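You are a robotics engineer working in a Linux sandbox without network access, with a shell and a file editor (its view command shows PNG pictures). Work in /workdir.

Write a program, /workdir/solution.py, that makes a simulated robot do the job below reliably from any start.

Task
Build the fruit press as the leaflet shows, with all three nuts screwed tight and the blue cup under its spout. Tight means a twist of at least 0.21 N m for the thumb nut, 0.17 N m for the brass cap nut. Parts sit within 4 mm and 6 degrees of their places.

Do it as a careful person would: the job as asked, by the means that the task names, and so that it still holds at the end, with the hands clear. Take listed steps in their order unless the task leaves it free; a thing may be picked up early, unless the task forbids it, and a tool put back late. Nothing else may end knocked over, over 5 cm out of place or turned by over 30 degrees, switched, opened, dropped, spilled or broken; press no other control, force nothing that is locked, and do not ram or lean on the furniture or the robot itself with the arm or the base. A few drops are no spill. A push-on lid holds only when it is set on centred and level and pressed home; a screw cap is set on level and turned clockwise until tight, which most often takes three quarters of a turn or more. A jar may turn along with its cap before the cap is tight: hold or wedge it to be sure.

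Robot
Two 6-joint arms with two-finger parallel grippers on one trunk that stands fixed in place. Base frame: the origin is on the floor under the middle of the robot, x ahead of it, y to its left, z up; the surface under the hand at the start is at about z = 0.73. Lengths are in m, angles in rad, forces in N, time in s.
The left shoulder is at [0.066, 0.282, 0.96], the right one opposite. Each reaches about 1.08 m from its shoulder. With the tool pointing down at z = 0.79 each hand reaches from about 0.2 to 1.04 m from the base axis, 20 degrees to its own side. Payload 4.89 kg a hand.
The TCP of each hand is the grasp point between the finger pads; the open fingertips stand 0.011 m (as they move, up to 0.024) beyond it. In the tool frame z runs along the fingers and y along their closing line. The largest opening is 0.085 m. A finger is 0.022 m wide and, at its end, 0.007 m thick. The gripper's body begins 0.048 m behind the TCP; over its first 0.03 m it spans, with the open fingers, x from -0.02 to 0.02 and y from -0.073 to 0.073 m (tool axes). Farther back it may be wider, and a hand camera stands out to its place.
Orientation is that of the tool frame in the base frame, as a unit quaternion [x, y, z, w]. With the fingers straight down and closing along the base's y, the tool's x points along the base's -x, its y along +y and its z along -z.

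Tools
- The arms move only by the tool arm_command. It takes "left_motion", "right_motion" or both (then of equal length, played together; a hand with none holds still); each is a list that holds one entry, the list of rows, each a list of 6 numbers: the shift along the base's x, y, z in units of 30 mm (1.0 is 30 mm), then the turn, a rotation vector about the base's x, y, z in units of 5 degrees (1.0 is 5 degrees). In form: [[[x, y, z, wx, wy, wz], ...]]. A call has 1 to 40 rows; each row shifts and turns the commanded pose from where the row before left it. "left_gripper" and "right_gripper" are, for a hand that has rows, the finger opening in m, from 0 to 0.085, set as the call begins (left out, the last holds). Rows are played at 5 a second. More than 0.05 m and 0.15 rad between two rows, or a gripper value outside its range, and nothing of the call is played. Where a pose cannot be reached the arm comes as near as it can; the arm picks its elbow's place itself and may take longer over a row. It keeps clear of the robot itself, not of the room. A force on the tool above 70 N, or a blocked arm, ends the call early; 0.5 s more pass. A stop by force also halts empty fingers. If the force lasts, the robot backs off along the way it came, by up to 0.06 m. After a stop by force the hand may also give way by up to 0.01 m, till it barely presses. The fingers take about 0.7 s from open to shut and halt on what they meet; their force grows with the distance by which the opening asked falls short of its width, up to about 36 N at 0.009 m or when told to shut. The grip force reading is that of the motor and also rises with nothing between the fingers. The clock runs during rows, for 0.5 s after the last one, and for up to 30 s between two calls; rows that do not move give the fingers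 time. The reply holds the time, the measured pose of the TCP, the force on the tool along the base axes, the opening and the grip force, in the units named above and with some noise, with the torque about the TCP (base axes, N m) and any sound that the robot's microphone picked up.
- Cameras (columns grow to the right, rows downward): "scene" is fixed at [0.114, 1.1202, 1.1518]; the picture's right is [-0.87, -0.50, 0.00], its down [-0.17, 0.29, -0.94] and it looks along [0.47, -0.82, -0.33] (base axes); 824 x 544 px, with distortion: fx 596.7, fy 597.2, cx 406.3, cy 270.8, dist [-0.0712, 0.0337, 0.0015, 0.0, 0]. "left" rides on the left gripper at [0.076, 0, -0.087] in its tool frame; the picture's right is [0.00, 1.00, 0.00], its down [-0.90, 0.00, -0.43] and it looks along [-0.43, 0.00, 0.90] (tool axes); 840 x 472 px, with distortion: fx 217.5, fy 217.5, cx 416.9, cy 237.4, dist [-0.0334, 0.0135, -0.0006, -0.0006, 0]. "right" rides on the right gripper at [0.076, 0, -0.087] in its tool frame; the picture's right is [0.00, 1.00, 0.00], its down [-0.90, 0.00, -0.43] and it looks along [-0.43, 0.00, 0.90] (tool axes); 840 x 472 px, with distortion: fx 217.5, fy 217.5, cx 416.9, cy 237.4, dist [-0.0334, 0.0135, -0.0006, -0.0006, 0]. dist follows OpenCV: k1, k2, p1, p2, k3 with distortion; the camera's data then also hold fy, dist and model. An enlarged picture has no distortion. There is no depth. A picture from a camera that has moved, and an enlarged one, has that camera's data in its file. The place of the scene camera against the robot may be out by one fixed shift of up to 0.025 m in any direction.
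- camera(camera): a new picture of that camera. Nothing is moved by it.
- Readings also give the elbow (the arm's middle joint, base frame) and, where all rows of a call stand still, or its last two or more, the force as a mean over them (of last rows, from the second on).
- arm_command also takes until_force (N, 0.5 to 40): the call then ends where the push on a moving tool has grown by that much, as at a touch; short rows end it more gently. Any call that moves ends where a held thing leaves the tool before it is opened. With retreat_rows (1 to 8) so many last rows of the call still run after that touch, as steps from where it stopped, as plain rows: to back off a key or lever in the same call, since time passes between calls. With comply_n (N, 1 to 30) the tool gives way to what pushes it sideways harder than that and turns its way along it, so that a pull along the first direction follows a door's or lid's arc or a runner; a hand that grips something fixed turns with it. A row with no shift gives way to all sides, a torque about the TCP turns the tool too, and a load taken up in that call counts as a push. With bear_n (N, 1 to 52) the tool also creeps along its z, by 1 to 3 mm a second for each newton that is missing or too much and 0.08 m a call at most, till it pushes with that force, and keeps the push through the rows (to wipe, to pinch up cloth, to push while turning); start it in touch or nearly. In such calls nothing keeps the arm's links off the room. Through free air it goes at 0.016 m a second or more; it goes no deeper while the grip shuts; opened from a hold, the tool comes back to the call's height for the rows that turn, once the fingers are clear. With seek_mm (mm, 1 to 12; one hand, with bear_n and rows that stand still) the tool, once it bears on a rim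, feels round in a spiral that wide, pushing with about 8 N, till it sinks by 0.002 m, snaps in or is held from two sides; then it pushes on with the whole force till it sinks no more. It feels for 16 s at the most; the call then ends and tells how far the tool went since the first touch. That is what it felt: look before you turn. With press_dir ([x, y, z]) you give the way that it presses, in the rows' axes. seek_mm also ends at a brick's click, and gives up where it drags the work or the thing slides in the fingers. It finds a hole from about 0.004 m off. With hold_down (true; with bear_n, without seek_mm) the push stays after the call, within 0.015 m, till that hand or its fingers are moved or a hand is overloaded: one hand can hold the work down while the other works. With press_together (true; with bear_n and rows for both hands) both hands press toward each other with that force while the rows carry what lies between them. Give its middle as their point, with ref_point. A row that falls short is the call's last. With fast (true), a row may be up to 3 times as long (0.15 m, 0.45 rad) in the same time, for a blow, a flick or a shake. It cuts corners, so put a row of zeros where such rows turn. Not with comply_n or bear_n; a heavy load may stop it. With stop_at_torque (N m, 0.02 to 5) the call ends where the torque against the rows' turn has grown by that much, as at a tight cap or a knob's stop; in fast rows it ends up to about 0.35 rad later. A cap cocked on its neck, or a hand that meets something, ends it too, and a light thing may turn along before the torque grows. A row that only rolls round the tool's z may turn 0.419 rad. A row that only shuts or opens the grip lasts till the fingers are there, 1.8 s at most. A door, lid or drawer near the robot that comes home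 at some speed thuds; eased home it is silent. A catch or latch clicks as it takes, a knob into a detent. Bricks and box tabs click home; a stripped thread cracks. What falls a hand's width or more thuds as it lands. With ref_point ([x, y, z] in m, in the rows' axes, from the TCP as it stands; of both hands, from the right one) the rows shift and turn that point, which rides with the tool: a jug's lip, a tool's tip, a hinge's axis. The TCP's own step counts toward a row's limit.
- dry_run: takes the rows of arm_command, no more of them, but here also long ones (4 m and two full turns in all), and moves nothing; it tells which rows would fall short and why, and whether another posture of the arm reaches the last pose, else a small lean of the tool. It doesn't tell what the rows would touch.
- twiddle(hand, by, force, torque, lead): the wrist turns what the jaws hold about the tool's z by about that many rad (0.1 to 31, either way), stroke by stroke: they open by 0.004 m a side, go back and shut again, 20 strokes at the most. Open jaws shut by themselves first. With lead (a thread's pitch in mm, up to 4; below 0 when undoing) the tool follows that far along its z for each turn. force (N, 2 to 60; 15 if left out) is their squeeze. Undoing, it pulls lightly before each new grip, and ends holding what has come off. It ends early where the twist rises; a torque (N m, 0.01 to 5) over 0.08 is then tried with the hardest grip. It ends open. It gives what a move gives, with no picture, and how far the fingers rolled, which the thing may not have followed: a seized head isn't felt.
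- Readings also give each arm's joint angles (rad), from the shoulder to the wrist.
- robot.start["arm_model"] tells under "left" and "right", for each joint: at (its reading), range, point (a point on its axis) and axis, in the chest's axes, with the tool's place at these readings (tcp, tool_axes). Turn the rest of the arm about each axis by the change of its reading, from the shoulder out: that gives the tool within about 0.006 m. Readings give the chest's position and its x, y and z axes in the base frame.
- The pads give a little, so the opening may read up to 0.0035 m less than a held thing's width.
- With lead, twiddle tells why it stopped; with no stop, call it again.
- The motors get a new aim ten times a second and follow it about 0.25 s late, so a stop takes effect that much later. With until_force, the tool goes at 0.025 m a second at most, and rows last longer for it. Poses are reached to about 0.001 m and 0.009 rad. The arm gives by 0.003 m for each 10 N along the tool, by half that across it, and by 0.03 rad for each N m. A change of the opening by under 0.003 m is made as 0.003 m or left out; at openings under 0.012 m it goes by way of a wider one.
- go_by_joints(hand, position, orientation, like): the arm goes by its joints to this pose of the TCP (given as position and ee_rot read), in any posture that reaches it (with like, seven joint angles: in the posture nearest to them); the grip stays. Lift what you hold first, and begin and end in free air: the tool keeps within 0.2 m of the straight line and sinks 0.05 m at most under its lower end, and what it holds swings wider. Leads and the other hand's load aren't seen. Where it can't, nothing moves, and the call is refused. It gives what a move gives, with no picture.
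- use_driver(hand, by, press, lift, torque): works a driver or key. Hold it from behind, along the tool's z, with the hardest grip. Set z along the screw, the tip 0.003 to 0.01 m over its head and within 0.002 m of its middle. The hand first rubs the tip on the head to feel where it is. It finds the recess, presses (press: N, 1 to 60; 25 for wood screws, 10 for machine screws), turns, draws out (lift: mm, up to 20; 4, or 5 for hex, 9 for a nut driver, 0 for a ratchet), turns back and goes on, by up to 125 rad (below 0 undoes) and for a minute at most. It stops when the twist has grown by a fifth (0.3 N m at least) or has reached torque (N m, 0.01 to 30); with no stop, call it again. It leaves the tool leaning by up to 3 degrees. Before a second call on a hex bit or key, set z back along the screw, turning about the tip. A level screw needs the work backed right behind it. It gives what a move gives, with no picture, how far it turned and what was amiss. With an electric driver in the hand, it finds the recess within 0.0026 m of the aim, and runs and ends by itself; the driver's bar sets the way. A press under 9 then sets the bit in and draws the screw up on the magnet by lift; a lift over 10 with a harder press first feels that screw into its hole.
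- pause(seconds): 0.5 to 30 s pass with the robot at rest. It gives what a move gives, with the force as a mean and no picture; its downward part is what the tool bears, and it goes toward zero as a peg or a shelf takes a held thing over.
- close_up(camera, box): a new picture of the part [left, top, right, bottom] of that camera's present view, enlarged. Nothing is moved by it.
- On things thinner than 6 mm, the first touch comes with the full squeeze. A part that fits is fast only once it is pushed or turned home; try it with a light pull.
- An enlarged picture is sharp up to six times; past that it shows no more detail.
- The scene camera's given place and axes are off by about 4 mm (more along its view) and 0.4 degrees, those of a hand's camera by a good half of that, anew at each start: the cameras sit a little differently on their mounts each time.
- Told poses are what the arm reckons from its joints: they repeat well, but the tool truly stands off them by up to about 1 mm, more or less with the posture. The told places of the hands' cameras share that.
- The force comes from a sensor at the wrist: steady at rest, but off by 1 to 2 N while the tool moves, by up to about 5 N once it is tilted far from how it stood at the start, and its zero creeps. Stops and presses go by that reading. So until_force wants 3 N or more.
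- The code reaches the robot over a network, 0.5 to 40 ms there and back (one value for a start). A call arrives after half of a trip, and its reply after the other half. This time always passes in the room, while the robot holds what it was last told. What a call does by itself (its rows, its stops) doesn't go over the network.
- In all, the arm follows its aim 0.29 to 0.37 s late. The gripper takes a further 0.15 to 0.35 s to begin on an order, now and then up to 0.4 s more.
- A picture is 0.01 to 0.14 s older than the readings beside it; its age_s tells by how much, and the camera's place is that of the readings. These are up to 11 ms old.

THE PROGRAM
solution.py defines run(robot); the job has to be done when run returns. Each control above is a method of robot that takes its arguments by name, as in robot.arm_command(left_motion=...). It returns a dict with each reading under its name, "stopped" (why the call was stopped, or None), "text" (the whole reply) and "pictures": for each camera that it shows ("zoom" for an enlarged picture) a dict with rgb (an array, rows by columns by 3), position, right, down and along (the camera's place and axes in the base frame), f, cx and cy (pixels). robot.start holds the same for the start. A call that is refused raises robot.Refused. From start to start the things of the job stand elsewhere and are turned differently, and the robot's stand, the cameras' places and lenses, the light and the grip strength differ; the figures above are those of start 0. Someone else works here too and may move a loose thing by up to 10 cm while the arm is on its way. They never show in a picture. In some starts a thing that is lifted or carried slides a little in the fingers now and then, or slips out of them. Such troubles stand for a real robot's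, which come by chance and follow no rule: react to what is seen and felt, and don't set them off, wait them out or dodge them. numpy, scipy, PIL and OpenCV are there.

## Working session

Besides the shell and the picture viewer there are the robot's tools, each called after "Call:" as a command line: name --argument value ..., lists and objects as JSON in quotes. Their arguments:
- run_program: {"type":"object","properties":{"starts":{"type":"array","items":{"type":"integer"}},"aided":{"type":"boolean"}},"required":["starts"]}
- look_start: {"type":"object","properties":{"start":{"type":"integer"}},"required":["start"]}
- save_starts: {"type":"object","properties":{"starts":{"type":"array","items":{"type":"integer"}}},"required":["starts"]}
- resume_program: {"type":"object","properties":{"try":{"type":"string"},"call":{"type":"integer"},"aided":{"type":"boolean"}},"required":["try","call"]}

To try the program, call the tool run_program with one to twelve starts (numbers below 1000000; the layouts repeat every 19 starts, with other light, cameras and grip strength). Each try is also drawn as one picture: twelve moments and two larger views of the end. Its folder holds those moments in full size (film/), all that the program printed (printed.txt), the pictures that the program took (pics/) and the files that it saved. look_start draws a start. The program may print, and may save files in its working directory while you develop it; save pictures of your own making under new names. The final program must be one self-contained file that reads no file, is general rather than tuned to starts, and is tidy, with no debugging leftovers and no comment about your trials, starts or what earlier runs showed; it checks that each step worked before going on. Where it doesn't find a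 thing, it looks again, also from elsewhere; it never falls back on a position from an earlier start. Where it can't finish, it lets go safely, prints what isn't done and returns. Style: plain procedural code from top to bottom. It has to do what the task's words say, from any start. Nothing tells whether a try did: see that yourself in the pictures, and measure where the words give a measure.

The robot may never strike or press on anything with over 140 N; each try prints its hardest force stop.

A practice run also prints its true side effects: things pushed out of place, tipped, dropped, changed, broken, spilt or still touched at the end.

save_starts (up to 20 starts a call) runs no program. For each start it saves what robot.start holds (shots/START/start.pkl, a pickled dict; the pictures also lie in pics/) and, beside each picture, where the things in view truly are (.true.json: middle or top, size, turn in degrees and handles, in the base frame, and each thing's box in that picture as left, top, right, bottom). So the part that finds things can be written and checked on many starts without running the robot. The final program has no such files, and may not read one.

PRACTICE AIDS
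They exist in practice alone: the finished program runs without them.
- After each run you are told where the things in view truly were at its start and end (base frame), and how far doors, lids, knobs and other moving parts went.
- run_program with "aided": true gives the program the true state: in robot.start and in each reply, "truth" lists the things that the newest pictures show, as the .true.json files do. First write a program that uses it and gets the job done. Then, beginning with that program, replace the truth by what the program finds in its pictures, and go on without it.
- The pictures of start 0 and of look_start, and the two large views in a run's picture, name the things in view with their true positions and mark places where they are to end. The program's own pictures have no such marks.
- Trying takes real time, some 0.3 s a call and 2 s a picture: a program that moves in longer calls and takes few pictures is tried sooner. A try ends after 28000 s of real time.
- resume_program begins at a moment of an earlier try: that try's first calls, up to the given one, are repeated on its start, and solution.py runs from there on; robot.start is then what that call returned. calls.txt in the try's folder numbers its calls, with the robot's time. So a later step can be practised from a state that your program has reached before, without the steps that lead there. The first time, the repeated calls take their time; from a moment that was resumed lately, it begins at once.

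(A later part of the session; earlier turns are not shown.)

View /workdir/runs/002_start0/pics/001_zoom.png

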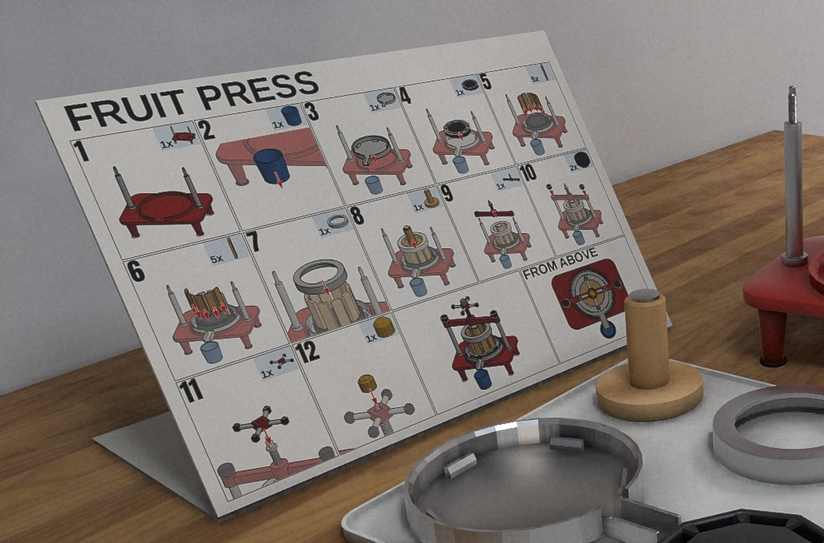

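View /workdir/runs/002_start0/pics/006_zoom.png

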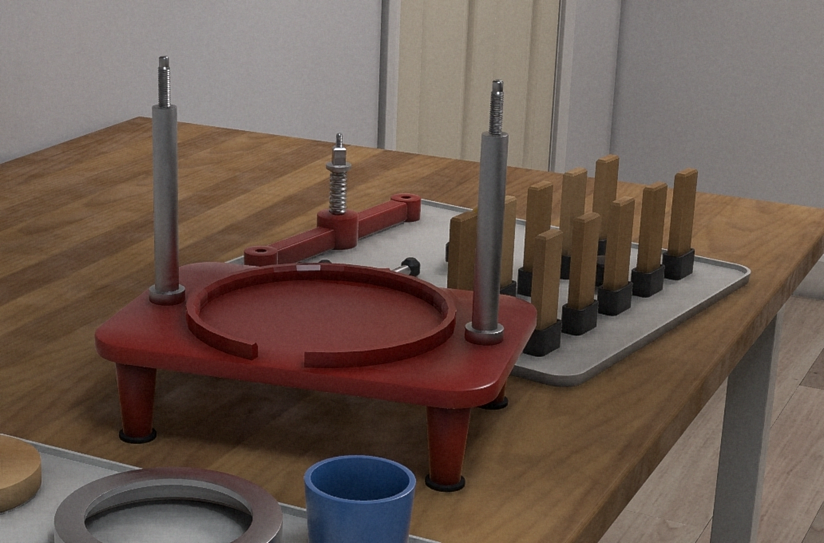

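View /workdir/runs/002_start0/pics/007_zoom.png

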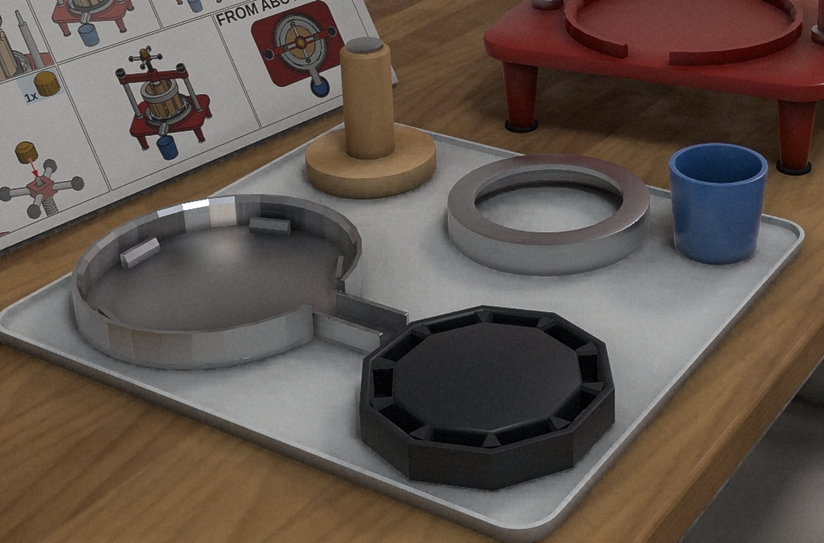

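View /workdir/runs/002_start0/pics/008_zoom.png

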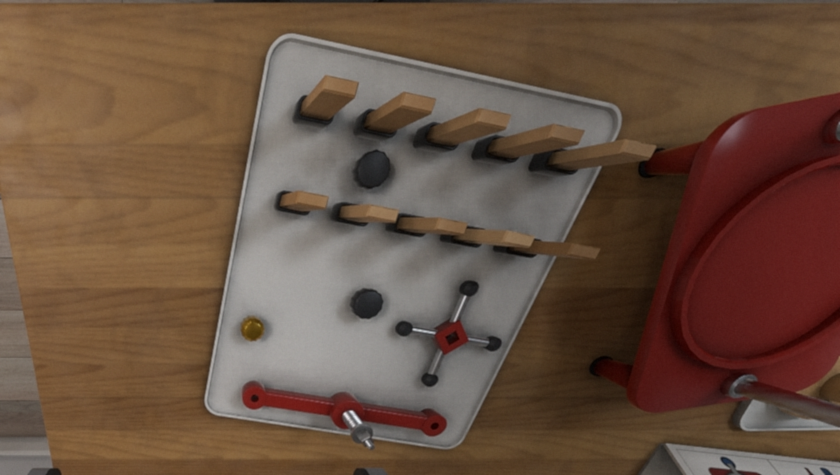

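```bash
cd /workdir; python3 -c "
import json,pickle,cv2,numpy as np
for i in range(19):
    d={}
    for c in ['scene','left','right']:
        t=json.load(open(f'shots/{i}/pics/000_{c}.true.json'))
        for th in t['things']:
            d[(th['name'],tuple(th['centre']))]=th
    s=pickle.load(open(f'shots/{i}/start.pkl','rb'))
    print(i,s['left_position'],s['right_position'],s['chest position'],s['pictures']['scene']['position'],s['pictures']['scene']['f'],s['pictures']['left']['f'],s['pictures']['left']['rgb'].shape)
    n=0
    for k,th in d.items():
        if k[0]=='wooden stave':
            n+=1
            if n>1: continue
        print('   ',k[0],th['centre'],th['size'],th['yaw'],th['foot_top_z'])
    print('    staves',n)
ims=[cv2.resize(cv2.imread(f'shots/{i}/pics/000_scene.png'),(618,408)) for i in range(19)]
ims.append(ims[0]*0)
cv2.imwrite('m1.png',np.vstack([np.hstack(ims[j*3:j*3+3]) for j in range(3)]))
cv2.imwrite('m2.png',np.vstack([np.hstack(ims[9+j*3:9+j*3+3]) for j in range(3)]))
a=[cv2.imread(f'runs/002_start0/pics/00{i}_zoom.png') for i in (2,3,4,5)]
print([x.shape for x in a])
cv2.imwrite('m3.png',np.vstack([np.hstack(a[:2]),np.hstack(a[2:])]))
"
```

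```text
0 [0.6034, 0.3111, 1.1278] [0.5635, -0.2429, 1.0808] [0.0, 0.0002, 0.9599] [0.114  1.1202 1.1518] 596.7 217.5 (472, 840, 3)
    fruit press stand [0.53, 0.254, 0.846] [0.256, 0.18, 0.232] -170.0 [0.73, 0.962]
    tasting cup [0.414, 0.433, 0.762] [0.058, 0.058, 0.054] -89.0 [0.735, 0.789]
    juice pan [0.608, 0.619, 0.746] [0.156, 0.198, 0.022] -89.0 [0.735, 0.757]
    basket floor [0.438, 0.636, 0.745] [0.126, 0.12, 0.021] -89.0 [0.735, 0.756]
    wooden stave [0.444, 0.071, 0.779] [0.024, 0.009, 0.088] -99.0 [0.735, 0.823]
    basket hoop [0.513, 0.461, 0.745] [0.123, 0.123, 0.02] -89.0 [0.735, 0.755]
    press plunger [0.655, 0.457, 0.78] [0.085, 0.085, 0.091] -89.0 [0.735, 0.826]
    staves 10
1 [0.5887, 0.1421, 1.0892] [0.5324, -0.3278, 1.0664] [-0.0, -0.0001, 0.96] [-0.044  -0.8915  1.4513] 682.7 217.5 (472, 840, 3)
    fruit press stand [0.671, 0.154, 0.846] [0.256, 0.18, 0.232] -92.0 [0.73, 0.962]
    tasting cup [0.515, 0.35, 0.762] [0.058, 0.058, 0.054] -90.0 [0.735, 0.789]
    juice pan [0.712, 0.533, 0.746] [0.156, 0.198, 0.022] -90.0 [0.735, 0.757]
    basket floor [0.542, 0.553, 0.745] [0.126, 0.12, 0.021] -90.0 [0.735, 0.756]
    wooden stave [0.521, -0.053, 0.779] [0.024, 0.009, 0.088] -94.0 [0.735, 0.823]
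    basket hoop [0.615, 0.377, 0.745] [0.123, 0.123, 0.02] -90.0 [0.735, 0.755]
    press plunger [0.757, 0.37, 0.78] [0.085, 0.085, 0.091] -90.0 [0.735, 0.826]
    staves 10
2 [0.5184, 0.2137, 1.0774] [0.5285, -0.1857, 1.1285] [-0.0, -0.0001, 0.96] [-0.353   1.1282  1.4852] 682.7 217.5 (472, 840, 3)
    fruit press stand [0.669, 0.248, 0.846] [0.256, 0.18, 0.232] 19.0 [0.73, 0.962]
    tasting cup [0.513, 0.47, 0.762] [0.058, 0.058, 0.054] -86.0 [0.735, 0.789]
    juice pan [0.697, 0.667, 0.746] [0.156, 0.198, 0.022] -86.0 [0.735, 0.757]
    basket floor [0.526, 0.675, 0.745] [0.126, 0.12, 0.021] -86.0 [0.735, 0.756]
    wooden stave [0.52, 0.047, 0.779] [0.024, 0.009, 0.088] -90.0 [0.735, 0.823]
    basket hoop [0.611, 0.504, 0.745] [0.123, 0.123, 0.02] -86.0 [0.735, 0.755]
    press plunger [0.753, 0.507, 0.78] [0.085, 0.085, 0.091] -86.0 [0.735, 0.826]
    staves 10
3 [0.5582, 0.0479, 1.0839] [0.6225, -0.4508, 1.1187] [0.0, -0.0, 0.96] [-0.0936  0.8762  1.3403] 531.6 217.5 (472, 840, 3)
    fruit press stand [0.455, 0.154, 0.846] [0.256, 0.18, 0.232] 165.0 [0.73, 0.962]
    tasting cup [0.347, 0.357, 0.762] [0.058, 0.058, 0.054] -93.0 [0.735, 0.789]
    juice pan [0.554, 0.528, 0.746] [0.156, 0.198, 0.022] -93.0 [0.735, 0.757]
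    basket floor [0.386, 0.558, 0.745] [0.126, 0.12, 0.021] -93.0 [0.735, 0.756]
    wooden stave [0.363, -0.074, 0.779] [0.024, 0.009, 0.088] -86.0 [0.735, 0.823]
    basket hoop [0.448, 0.378, 0.745] [0.123, 0.123, 0.02] -93.0 [0.735, 0.755]
    press plunger [0.59, 0.362, 0.78] [0.085, 0.085, 0.091] -93.0 [0.735, 0.826]
    staves 10
4 [0.533, 0.1739, 1.0829] [0.5319, -0.1767, 1.0447] [-0.0, -0.0, 0.9599] [0.3306 1.1966 1.1907] 573.0 217.5 (472, 840, 3)
    fruit press stand [0.55, 0.244, 0.846] [0.256, 0.18, 0.232] -91.0 [0.73, 0.962]
    tasting cup [0.399, 0.499, 0.762] [0.058, 0.058, 0.054] 143.0 [0.735, 0.789]
    juice pan [0.612, 0.633, 0.746] [0.156, 0.198, 0.022] -90.0 [0.735, 0.757]
    basket floor [0.442, 0.653, 0.745] [0.126, 0.12, 0.021] -90.0 [0.735, 0.756]
    wooden stave [0.42, 0.047, 0.779] [0.024, 0.009, 0.088] -90.0 [0.735, 0.823]
    basket hoop [0.515, 0.477, 0.745] [0.123, 0.123, 0.02] -90.0 [0.735, 0.755]
    press plunger [0.655, 0.49, 0.78] [0.085, 0.085, 0.091] -2.0 [0.735, 0.826]
    staves 10
5 [0.6329, 0.2828, 1.0646] [0.5838, -0.2062, 1.0618] [0.0, 0.0001, 0.9599] [0.4236 1.2353 1.258 ] 568.8 217.5 (472, 840, 3)
    fruit press stand [0.615, 0.25, 0.846] [0.256, 0.18, 0.232] -90.0 [0.73, 0.962]
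    tasting cup [0.449, 0.484, 0.762] [0.058, 0.058, 0.054] -106.0 [0.735, 0.789]
    juice pan [0.645, 0.664, 0.746] [0.156, 0.198, 0.022] -85.0 [0.735, 0.757]
    basket floor [0.474, 0.671, 0.745] [0.126, 0.12, 0.021] -85.0 [0.735, 0.756]
    wooden stave [0.471, 0.043, 0.779] [0.024, 0.009, 0.088] -93.0 [0.735, 0.823]
    basket hoop [0.561, 0.501, 0.745] [0.123, 0.123, 0.02] -85.0 [0.735, 0.755]
    press plunger [0.699, 0.494, 0.78] [0.085, 0.085, 0.091] 31.0 [0.735, 0.826]
    staves 10
6 [0.5934, 0.2179, 1.0535] [0.6608, -0.3491, 1.0661] [-0.0, 0.0, 0.9599] [-0.152   1.2679  1.1482] 682.7 217.5 (472, 840, 3)
    fruit press stand [0.615, 0.2, 0.846] [0.256, 0.18, 0.232] -90.0 [0.73, 0.962]
    tasting cup [0.447, 0.489, 0.762] [0.058, 0.058, 0.054] 84.0 [0.735, 0.789]
    juice pan [0.662, 0.583, 0.746] [0.156, 0.198, 0.022] -90.0 [0.735, 0.757]
    basket floor [0.492, 0.603, 0.745] [0.126, 0.12, 0.021] -90.0 [0.735, 0.756]
    wooden stave [0.471, -0.031, 0.779] [0.024, 0.009, 0.088] -93.0 [0.735, 0.823]
    basket hoop [0.565, 0.427, 0.745] [0.123, 0.123, 0.02] -90.0 [0.735, 0.755]
    press plunger [0.707, 0.42, 0.78] [0.085, 0.085, 0.091] -90.0 [0.735, 0.826]
    staves 10
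7 [0.5338, 0.1719, 1.03] [0.5762, -0.4573, 1.0463] [-0.0, 0.0, 0.9602] [ 0.067  -1.2391  1.2138] 682.7 217.5 (472, 840, 3)
    fruit press stand [0.558, 0.148, 0.846] [0.256, 0.18, 0.232] 158.0 [0.73, 0.962]
    tasting cup [0.398, 0.422, 0.762] [0.058, 0.058, 0.054] -16.0 [0.735, 0.789]
    juice pan [0.612, 0.533, 0.746] [0.156, 0.198, 0.022] -90.0 [0.735, 0.757]
    basket floor [0.442, 0.553, 0.745] [0.126, 0.12, 0.021] -90.0 [0.735, 0.756]
    wooden stave [0.428, -0.06, 0.779] [0.024, 0.009, 0.088] -93.0 [0.735, 0.823]
    basket hoop [0.515, 0.377, 0.745] [0.123, 0.123, 0.02] -90.0 [0.735, 0.755]
    press plunger [0.675, 0.355, 0.78] [0.085, 0.085, 0.091] 116.0 [0.735, 0.826]
    staves 10
8 [0.5334, 0.1716, 1.1092] [0.6513, -0.2673, 1.0717] [-0.0, 0.0001, 0.9599] [-0.1532  0.9332  1.3415] 596.8 217.5 (472, 840, 3)
    fruit press stand [0.503, 0.244, 0.846] [0.256, 0.18, 0.232] 161.0 [0.73, 0.962]
    tasting cup [0.365, 0.45, 0.762] [0.058, 0.058, 0.054] -90.0 [0.735, 0.789]
    juice pan [0.562, 0.633, 0.746] [0.156, 0.198, 0.022] -90.0 [0.735, 0.757]
    basket floor [0.392, 0.653, 0.745] [0.126, 0.12, 0.021] -90.0 [0.735, 0.756]
    wooden stave [0.38, 0.03, 0.779] [0.024, 0.009, 0.088] -95.0 [0.735, 0.823]
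    basket hoop [0.465, 0.477, 0.745] [0.123, 0.123, 0.02] -90.0 [0.735, 0.755]
    press plunger [0.607, 0.47, 0.78] [0.085, 0.085, 0.091] -90.0 [0.735, 0.826]
    staves 10
9 [0.6208, 0.4426, 1.0606] [0.5419, -0.1432, 1.1245] [0.0001, -0.0002, 0.9601] [ 0.0829 -0.5571  1.2684] 614.3 217.5 (472, 840, 3)
    fruit press stand [0.504, 0.317, 0.846] [0.256, 0.18, 0.232] 166.0 [0.73, 0.962]
    tasting cup [0.349, 0.565, 0.762] [0.058, 0.058, 0.054] 172.0 [0.735, 0.789]
    juice pan [0.562, 0.683, 0.746] [0.156, 0.198, 0.022] -90.0 [0.735, 0.757]
    basket floor [0.392, 0.703, 0.745] [0.126, 0.12, 0.021] -90.0 [0.735, 0.756]
    wooden stave [0.369, 0.099, 0.779] [0.024, 0.009, 0.088] -92.0 [0.735, 0.823]
    basket hoop [0.465, 0.527, 0.745] [0.123, 0.123, 0.02] -90.0 [0.735, 0.755]
    press plunger [0.607, 0.52, 0.78] [0.085, 0.085, 0.091] -90.0 [0.735, 0.826]
    staves 10
10 [0.5406, 0.1488, 1.094] [0.6572, -0.4652, 1.0677] [0.0001, 0.0001, 0.9599] [0.1829 1.0025 1.3479] 509.6 217.5 (472, 840, 3)
    fruit press stand [0.472, 0.144, 0.846] [0.256, 0.18, 0.232] -158.0 [0.73, 0.962]
    tasting cup [0.395, 0.397, 0.762] [0.058, 0.058, 0.054] -95.0 [0.735, 0.789]
    juice pan [0.609, 0.561, 0.746] [0.156, 0.198, 0.022] -95.0 [0.735, 0.757]
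    basket floor [0.441, 0.597, 0.745] [0.126, 0.12, 0.021] -95.0 [0.735, 0.756]
    wooden stave [0.42, -0.053, 0.779] [0.024, 0.009, 0.088] -90.0 [0.735, 0.823]
    basket hoop [0.498, 0.415, 0.745] [0.123, 0.123, 0.02] -95.0 [0.735, 0.755]
    press plunger [0.615, 0.413, 0.78] [0.085, 0.085, 0.091] -95.0 [0.735, 0.826]
    staves 10
11 [0.5981, 0.2177, 1.1169] [0.5974, -0.3702, 1.0807] [0.0002, 0.0, 0.9601] [-0.087   1.3029  1.3456] 682.7 217.5 (472, 840, 3)
    fruit press stand [0.544, 0.188, 0.846] [0.256, 0.18, 0.232] -16.0 [0.73, 0.962]
    tasting cup [0.398, 0.485, 0.762] [0.058, 0.058, 0.054] -119.0 [0.735, 0.789]
    juice pan [0.612, 0.586, 0.746] [0.156, 0.198, 0.022] -92.0 [0.735, 0.757]
    basket floor [0.443, 0.612, 0.745] [0.126, 0.12, 0.021] -92.0 [0.735, 0.756]
    wooden stave [0.42, -0.003, 0.779] [0.024, 0.009, 0.088] -90.0 [0.735, 0.823]
    basket hoop [0.51, 0.434, 0.745] [0.123, 0.123, 0.02] -92.0 [0.735, 0.755]
    press plunger [0.661, 0.419, 0.78] [0.085, 0.085, 0.091] 84.0 [0.735, 0.826]
    staves 10
12 [0.5707, 0.1891, 1.1279] [0.4938, -0.2653, 1.0998] [0.0002, 0.0002, 0.96] [ 0.0038 -0.9977  1.3804] 682.7 217.5 (472, 840, 3)
    fruit press stand [0.494, 0.248, 0.846] [0.256, 0.18, 0.232] -86.0 [0.73, 0.962]
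    tasting cup [0.359, 0.455, 0.762] [0.058, 0.058, 0.054] -90.0 [0.735, 0.789]
    juice pan [0.555, 0.639, 0.746] [0.156, 0.198, 0.022] -90.0 [0.735, 0.757]
    basket floor [0.385, 0.658, 0.745] [0.126, 0.12, 0.021] -90.0 [0.735, 0.756]
    wooden stave [0.37, 0.047, 0.779] [0.024, 0.009, 0.088] -90.0 [0.735, 0.823]
    basket hoop [0.458, 0.482, 0.745] [0.123, 0.123, 0.02] -90.0 [0.735, 0.755]
    press plunger [0.6, 0.476, 0.78] [0.085, 0.085, 0.091] -90.0 [0.735, 0.826]
    staves 10
13 [0.6079, 0.1996, 1.1273] [0.6691, -0.3647, 1.0994] [-0.0001, -0.0002, 0.96] [ 0.0834 -0.7808  1.1606] 682.7 217.5 (472, 840, 3)
    fruit press stand [0.523, 0.27, 0.846] [0.256, 0.18, 0.232] -170.0 [0.73, 0.962]
    tasting cup [0.404, 0.473, 0.762] [0.058, 0.058, 0.054] -89.0 [0.735, 0.789]
    juice pan [0.597, 0.66, 0.746] [0.156, 0.198, 0.022] -89.0 [0.735, 0.757]
    basket floor [0.427, 0.677, 0.745] [0.126, 0.12, 0.021] -89.0 [0.735, 0.756]
    wooden stave [0.419, 0.001, 0.779] [0.024, 0.009, 0.088] -90.0 [0.735, 0.823]
    basket hoop [0.503, 0.502, 0.745] [0.123, 0.123, 0.02] -89.0 [0.735, 0.755]
    press plunger [0.65, 0.51, 0.78] [0.085, 0.085, 0.091] -95.0 [0.735, 0.826]
    staves 10
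14 [0.5283, 0.187, 1.0747] [0.5499, -0.3971, 1.054] [-0.0002, -0.0, 0.96] [-0.0792  1.258   1.4337] 682.7 217.5 (472, 840, 3)
    fruit press stand [0.417, 0.189, 0.846] [0.256, 0.18, 0.232] -3.0 [0.73, 0.962]
    tasting cup [0.351, 0.359, 0.762] [0.058, 0.058, 0.054] -92.0 [0.735, 0.789]
    juice pan [0.554, 0.535, 0.746] [0.156, 0.198, 0.022] -92.0 [0.735, 0.757]
    basket floor [0.385, 0.561, 0.745] [0.126, 0.12, 0.021] -92.0 [0.735, 0.756]
    wooden stave [0.377, -0.027, 0.779] [0.024, 0.009, 0.088] -91.0 [0.735, 0.823]
    basket hoop [0.452, 0.382, 0.745] [0.123, 0.123, 0.02] -92.0 [0.735, 0.755]
    press plunger [0.594, 0.37, 0.78] [0.085, 0.085, 0.091] -92.0 [0.735, 0.826]
    staves 10
15 [0.5267, 0.1912, 1.1166] [0.5327, -0.1746, 1.0686] [-0.0001, 0.0002, 0.9599] [ 0.0559 -0.5486  1.3275] 599.1 217.5 (472, 840, 3)
    fruit press stand [0.515, 0.254, 0.846] [0.256, 0.18, 0.232] -90.0 [0.73, 0.962]
    tasting cup [0.356, 0.478, 0.762] [0.058, 0.058, 0.054] -88.0 [0.735, 0.789]
    juice pan [0.547, 0.668, 0.746] [0.156, 0.198, 0.022] -88.0 [0.735, 0.757]
    basket floor [0.376, 0.682, 0.745] [0.126, 0.12, 0.021] -88.0 [0.735, 0.756]
    wooden stave [0.382, 0.048, 0.779] [0.024, 0.009, 0.088] -94.0 [0.735, 0.823]
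    basket hoop [0.455, 0.508, 0.745] [0.123, 0.123, 0.02] -88.0 [0.735, 0.755]
    press plunger [0.598, 0.506, 0.78] [0.085, 0.085, 0.091] -88.0 [0.735, 0.826]
    staves 10
16 [0.6322, 0.3327, 1.0807] [0.5823, -0.292, 1.0349] [0.0002, 0.0, 0.96] [-0.2767  1.3315  1.2029] 682.7 217.5 (472, 840, 3)
    fruit press stand [0.543, 0.247, 0.846] [0.256, 0.18, 0.232] 86.0 [0.73, 0.962]
    tasting cup [0.447, 0.468, 0.762] [0.058, 0.058, 0.054] -90.0 [0.735, 0.789]
    juice pan [0.645, 0.65, 0.746] [0.156, 0.198, 0.022] -90.0 [0.735, 0.757]
    basket floor [0.475, 0.671, 0.745] [0.126, 0.12, 0.021] -90.0 [0.735, 0.756]
    wooden stave [0.47, 0.047, 0.779] [0.024, 0.009, 0.088] -90.0 [0.735, 0.823]
    basket hoop [0.547, 0.494, 0.745] [0.123, 0.123, 0.02] -90.0 [0.735, 0.755]
    press plunger [0.689, 0.486, 0.78] [0.085, 0.085, 0.091] -90.0 [0.735, 0.826]
    staves 10
17 [0.4989, 0.2557, 1.1151] [0.6642, -0.2605, 1.0762] [0.0001, 0.0001, 0.9601] [0.1925 1.1752 1.3001] 595.0 217.5 (472, 840, 3)
    fruit press stand [0.53, 0.25, 0.846] [0.256, 0.18, 0.232] -92.0 [0.73, 0.962]
    tasting cup [0.406, 0.487, 0.762] [0.058, 0.058, 0.054] -6.0 [0.735, 0.789]
    juice pan [0.606, 0.657, 0.746] [0.156, 0.198, 0.022] -86.0 [0.735, 0.757]
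    basket floor [0.435, 0.663, 0.745] [0.126, 0.12, 0.021] -86.0 [0.735, 0.756]
    wooden stave [0.42, 0.047, 0.779] [0.024, 0.009, 0.088] -90.0 [0.735, 0.823]
    basket hoop [0.521, 0.494, 0.745] [0.123, 0.123, 0.02] -86.0 [0.735, 0.755]
    press plunger [0.664, 0.498, 0.78] [0.085, 0.085, 0.091] -86.0 [0.735, 0.826]
    staves 10
18 [0.5523, 0.0959, 1.0355] [0.6234, -0.4232, 1.0379] [-0.0, -0.0001, 0.9601] [0.3043 1.0693 1.3278] 548.4 217.5 (472, 840, 3)
    fruit press stand [0.518, 0.147, 0.846] [0.256, 0.18, 0.232] 160.0 [0.73, 0.962]
    tasting cup [0.349, 0.397, 0.762] [0.058, 0.058, 0.054] -38.0 [0.735, 0.789]
    juice pan [0.562, 0.533, 0.746] [0.156, 0.198, 0.022] -90.0 [0.735, 0.757]
    basket floor [0.392, 0.553, 0.745] [0.126, 0.12, 0.021] -90.0 [0.735, 0.756]
    wooden stave [0.364, -0.074, 0.779] [0.024, 0.009, 0.088] -87.0 [0.735, 0.823]
    basket hoop [0.465, 0.377, 0.745] [0.123, 0.123, 0.02] -90.0 [0.735, 0.755]
    press plunger [0.607, 0.37, 0.78] [0.085, 0.085, 0.091] -90.0 [0.735, 0.826]
    staves 10
[(543, 824, 3), (543, 824, 3), (543, 824, 3), (543, 824, 3)]
```

View /workdir/m1.png

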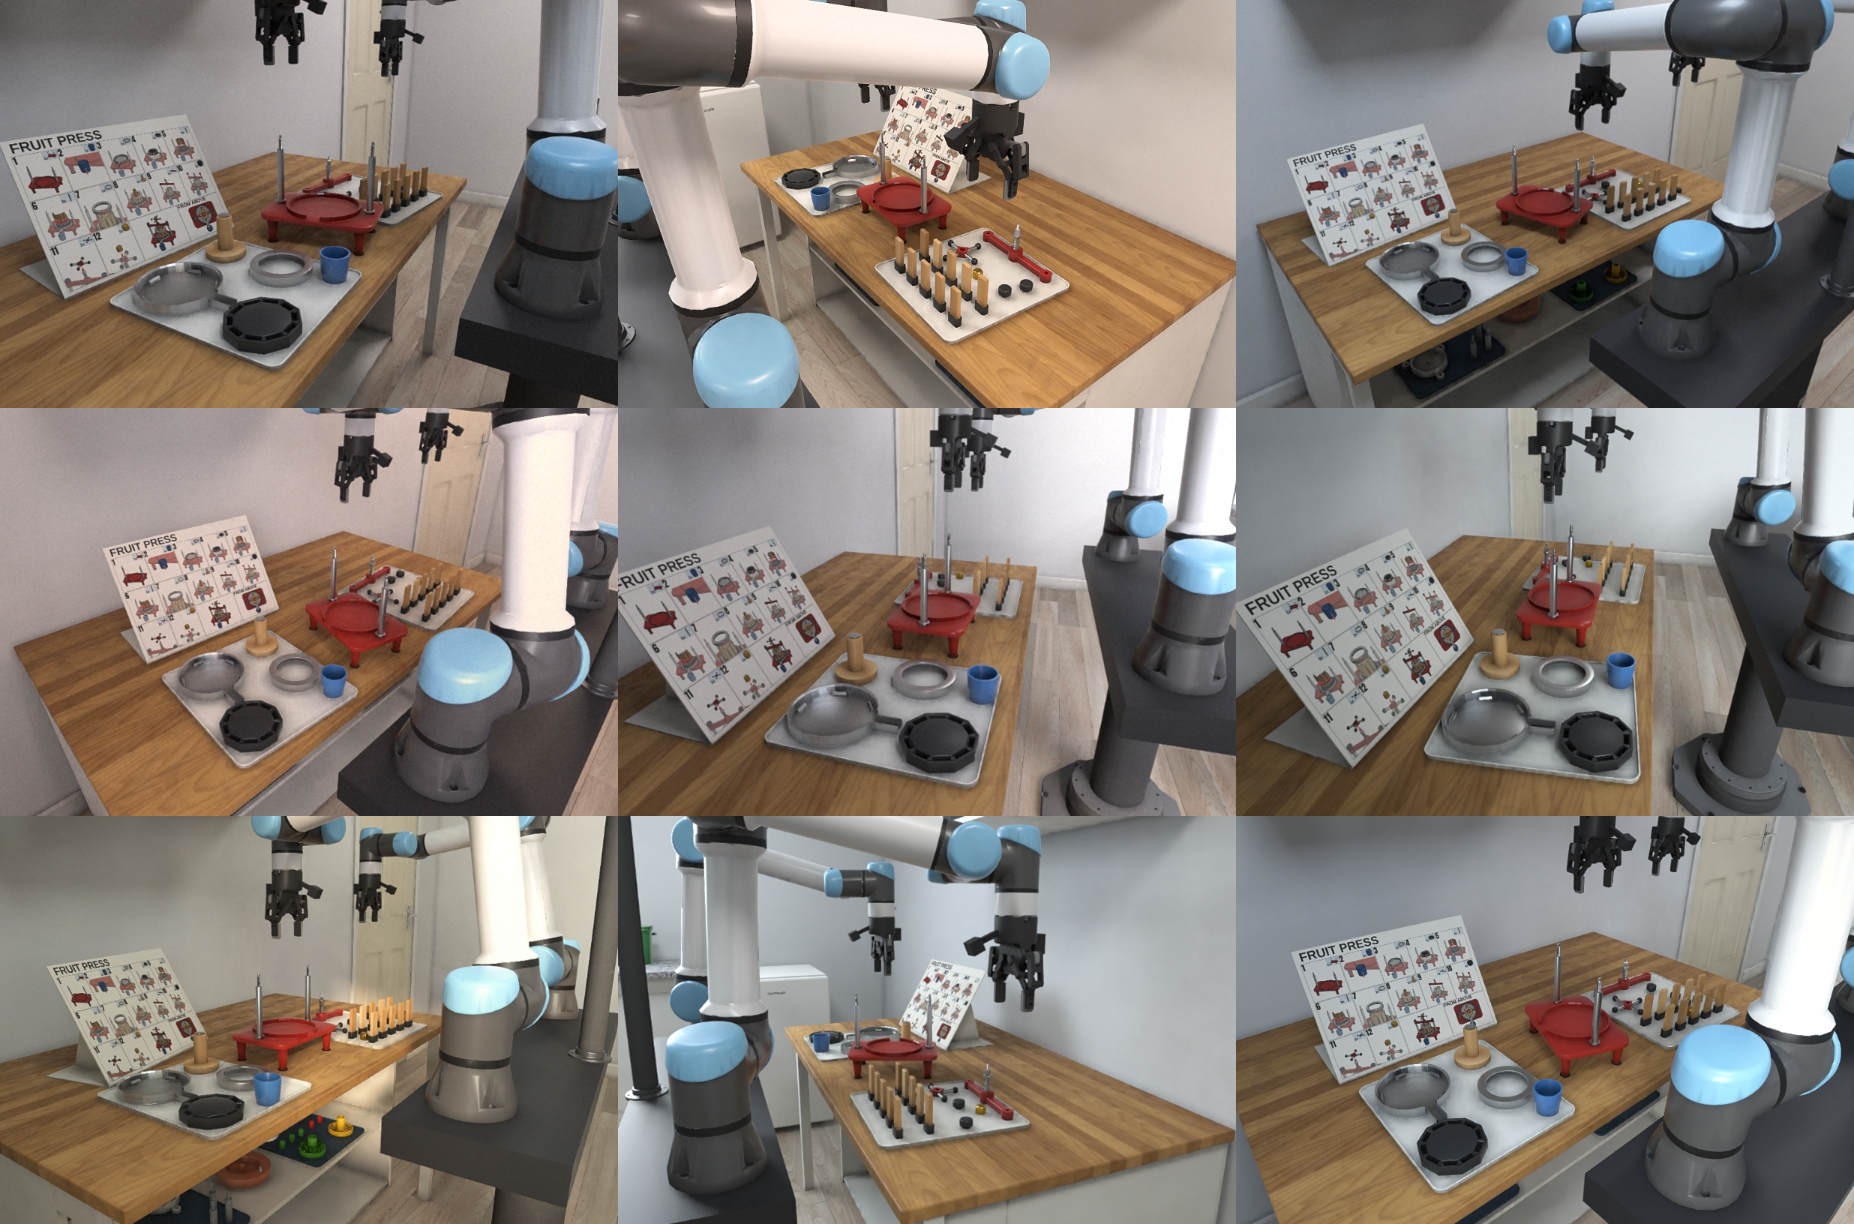

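View /workdir/m3.png

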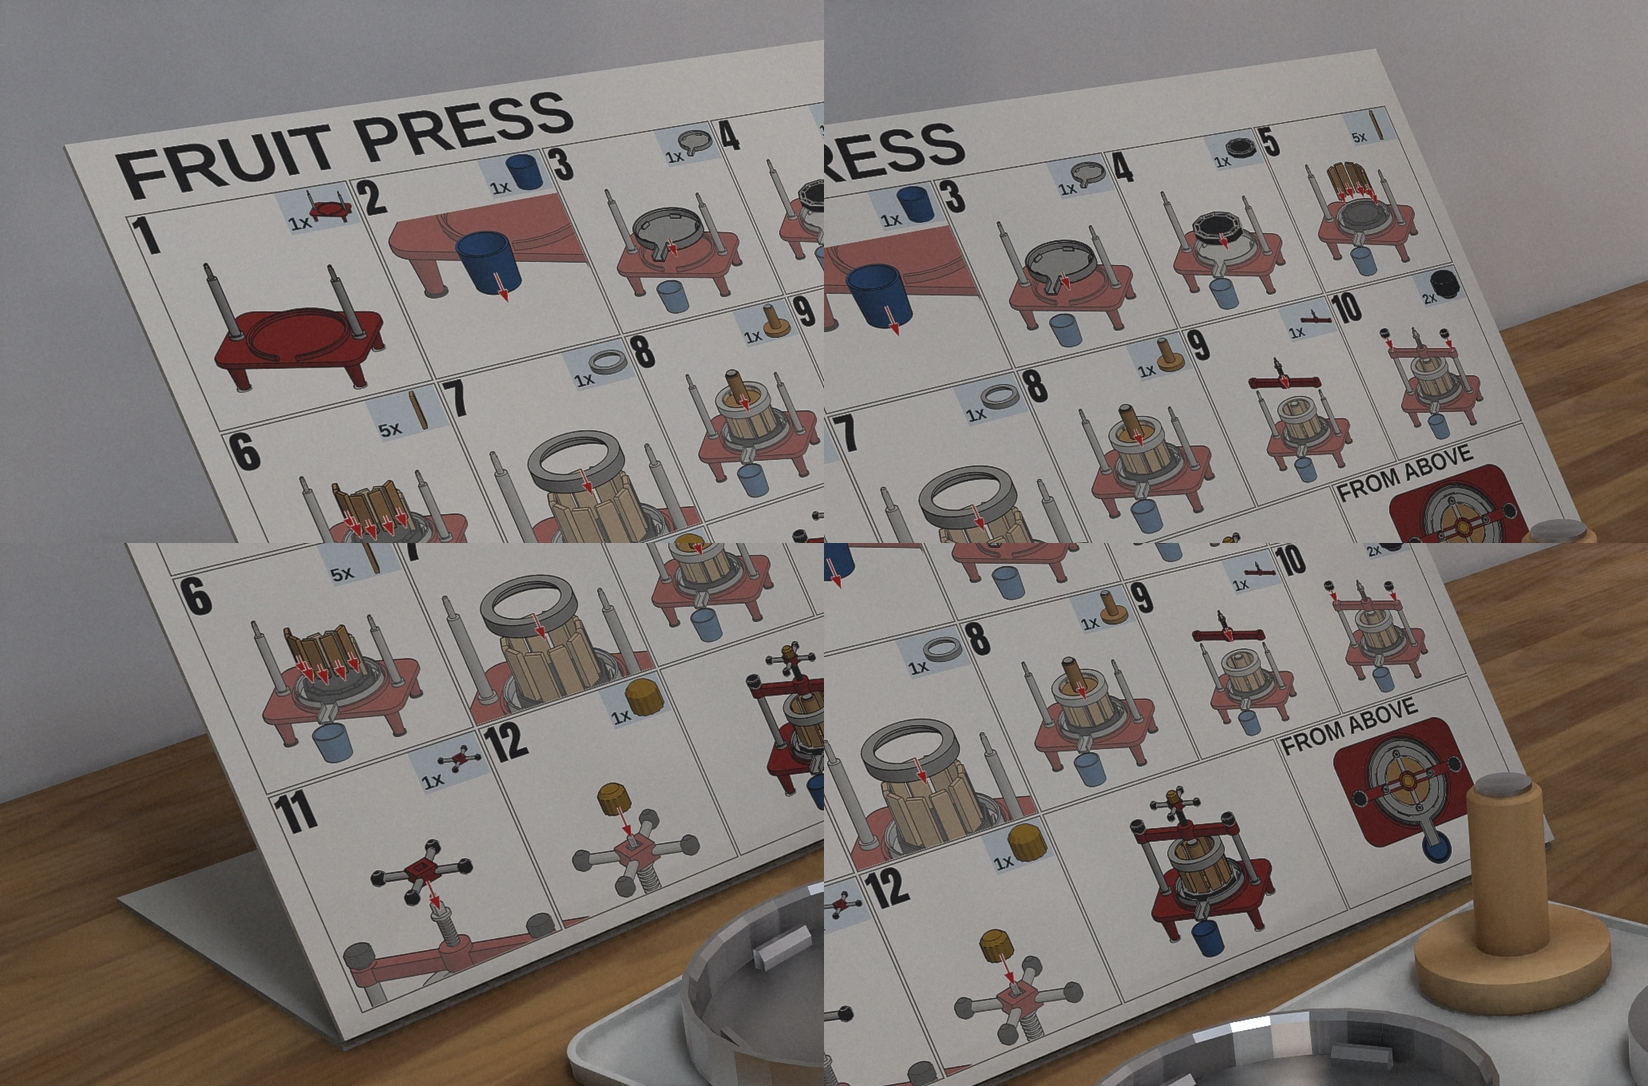

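Call:
look_start --start 4

```text
time: 0.0
left_position: [0.533, 0.1739, 1.0829]
left_ee_rot: [0.0, 1.0, 0.0, 0.0]
left_wrist_force: [0.0, 0.0, 0.0]
left_wrist_torque: [0.0, 0.0, 0.0]
left_width: 0.0853
left_gripper_force: 0.0
left_joint angles: [0.225, 0.068, 0.0, 1.656, 1.724, 1.571, 0.225]
left_elbow: [0.086, 0.407, 1.384]
right_position: [0.5319, -0.1767, 1.0447]
right_ee_rot: [0.0, 1.0, 0.0, 0.0]
right_wrist_force: [0.0, 0.0, 0.0]
right_wrist_torque: [0.0, 0.0, 0.0]
right_width: 0.0853
right_gripper_force: 0.0
right_joint angles: [0.22, 0.08, 0.0, 1.74, 1.82, 1.571, 0.22]
right_elbow: [0.091, -0.4058, 1.384]
chest position: [-0.0, -0.0, 0.9599]
chest axes: [[1.0, 0.0, 0.0], [0.0, 1.0, 0.0], [0.0, 0.0, 1.0]]
pictures: runs/003_start4/pics/000_scene.png, runs/003_start4/pics/000_right.png, runs/003_start4/pics/000_left.png
```

```bash
cd /workdir; python3 -c "
import json,pickle,cv2,numpy as np
for nm,c in (('m1','right'),('m2','left')):
  ims=[cv2.imread(f'shots/{i}/pics/000_{c}.png')[0:300,200:700] for i in range(19)]
  ims.append(ims[0]*0)
  for i,im in enumerate(ims): cv2.putText(im,str(i),(5,25),0,1,(0,255,0),2)
  cv2.imwrite(nm+'.png',np.vstack([np.hstack(ims[j*4:j*4+4]) for j in range(5)]))
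"
```

```text
(no output)
```

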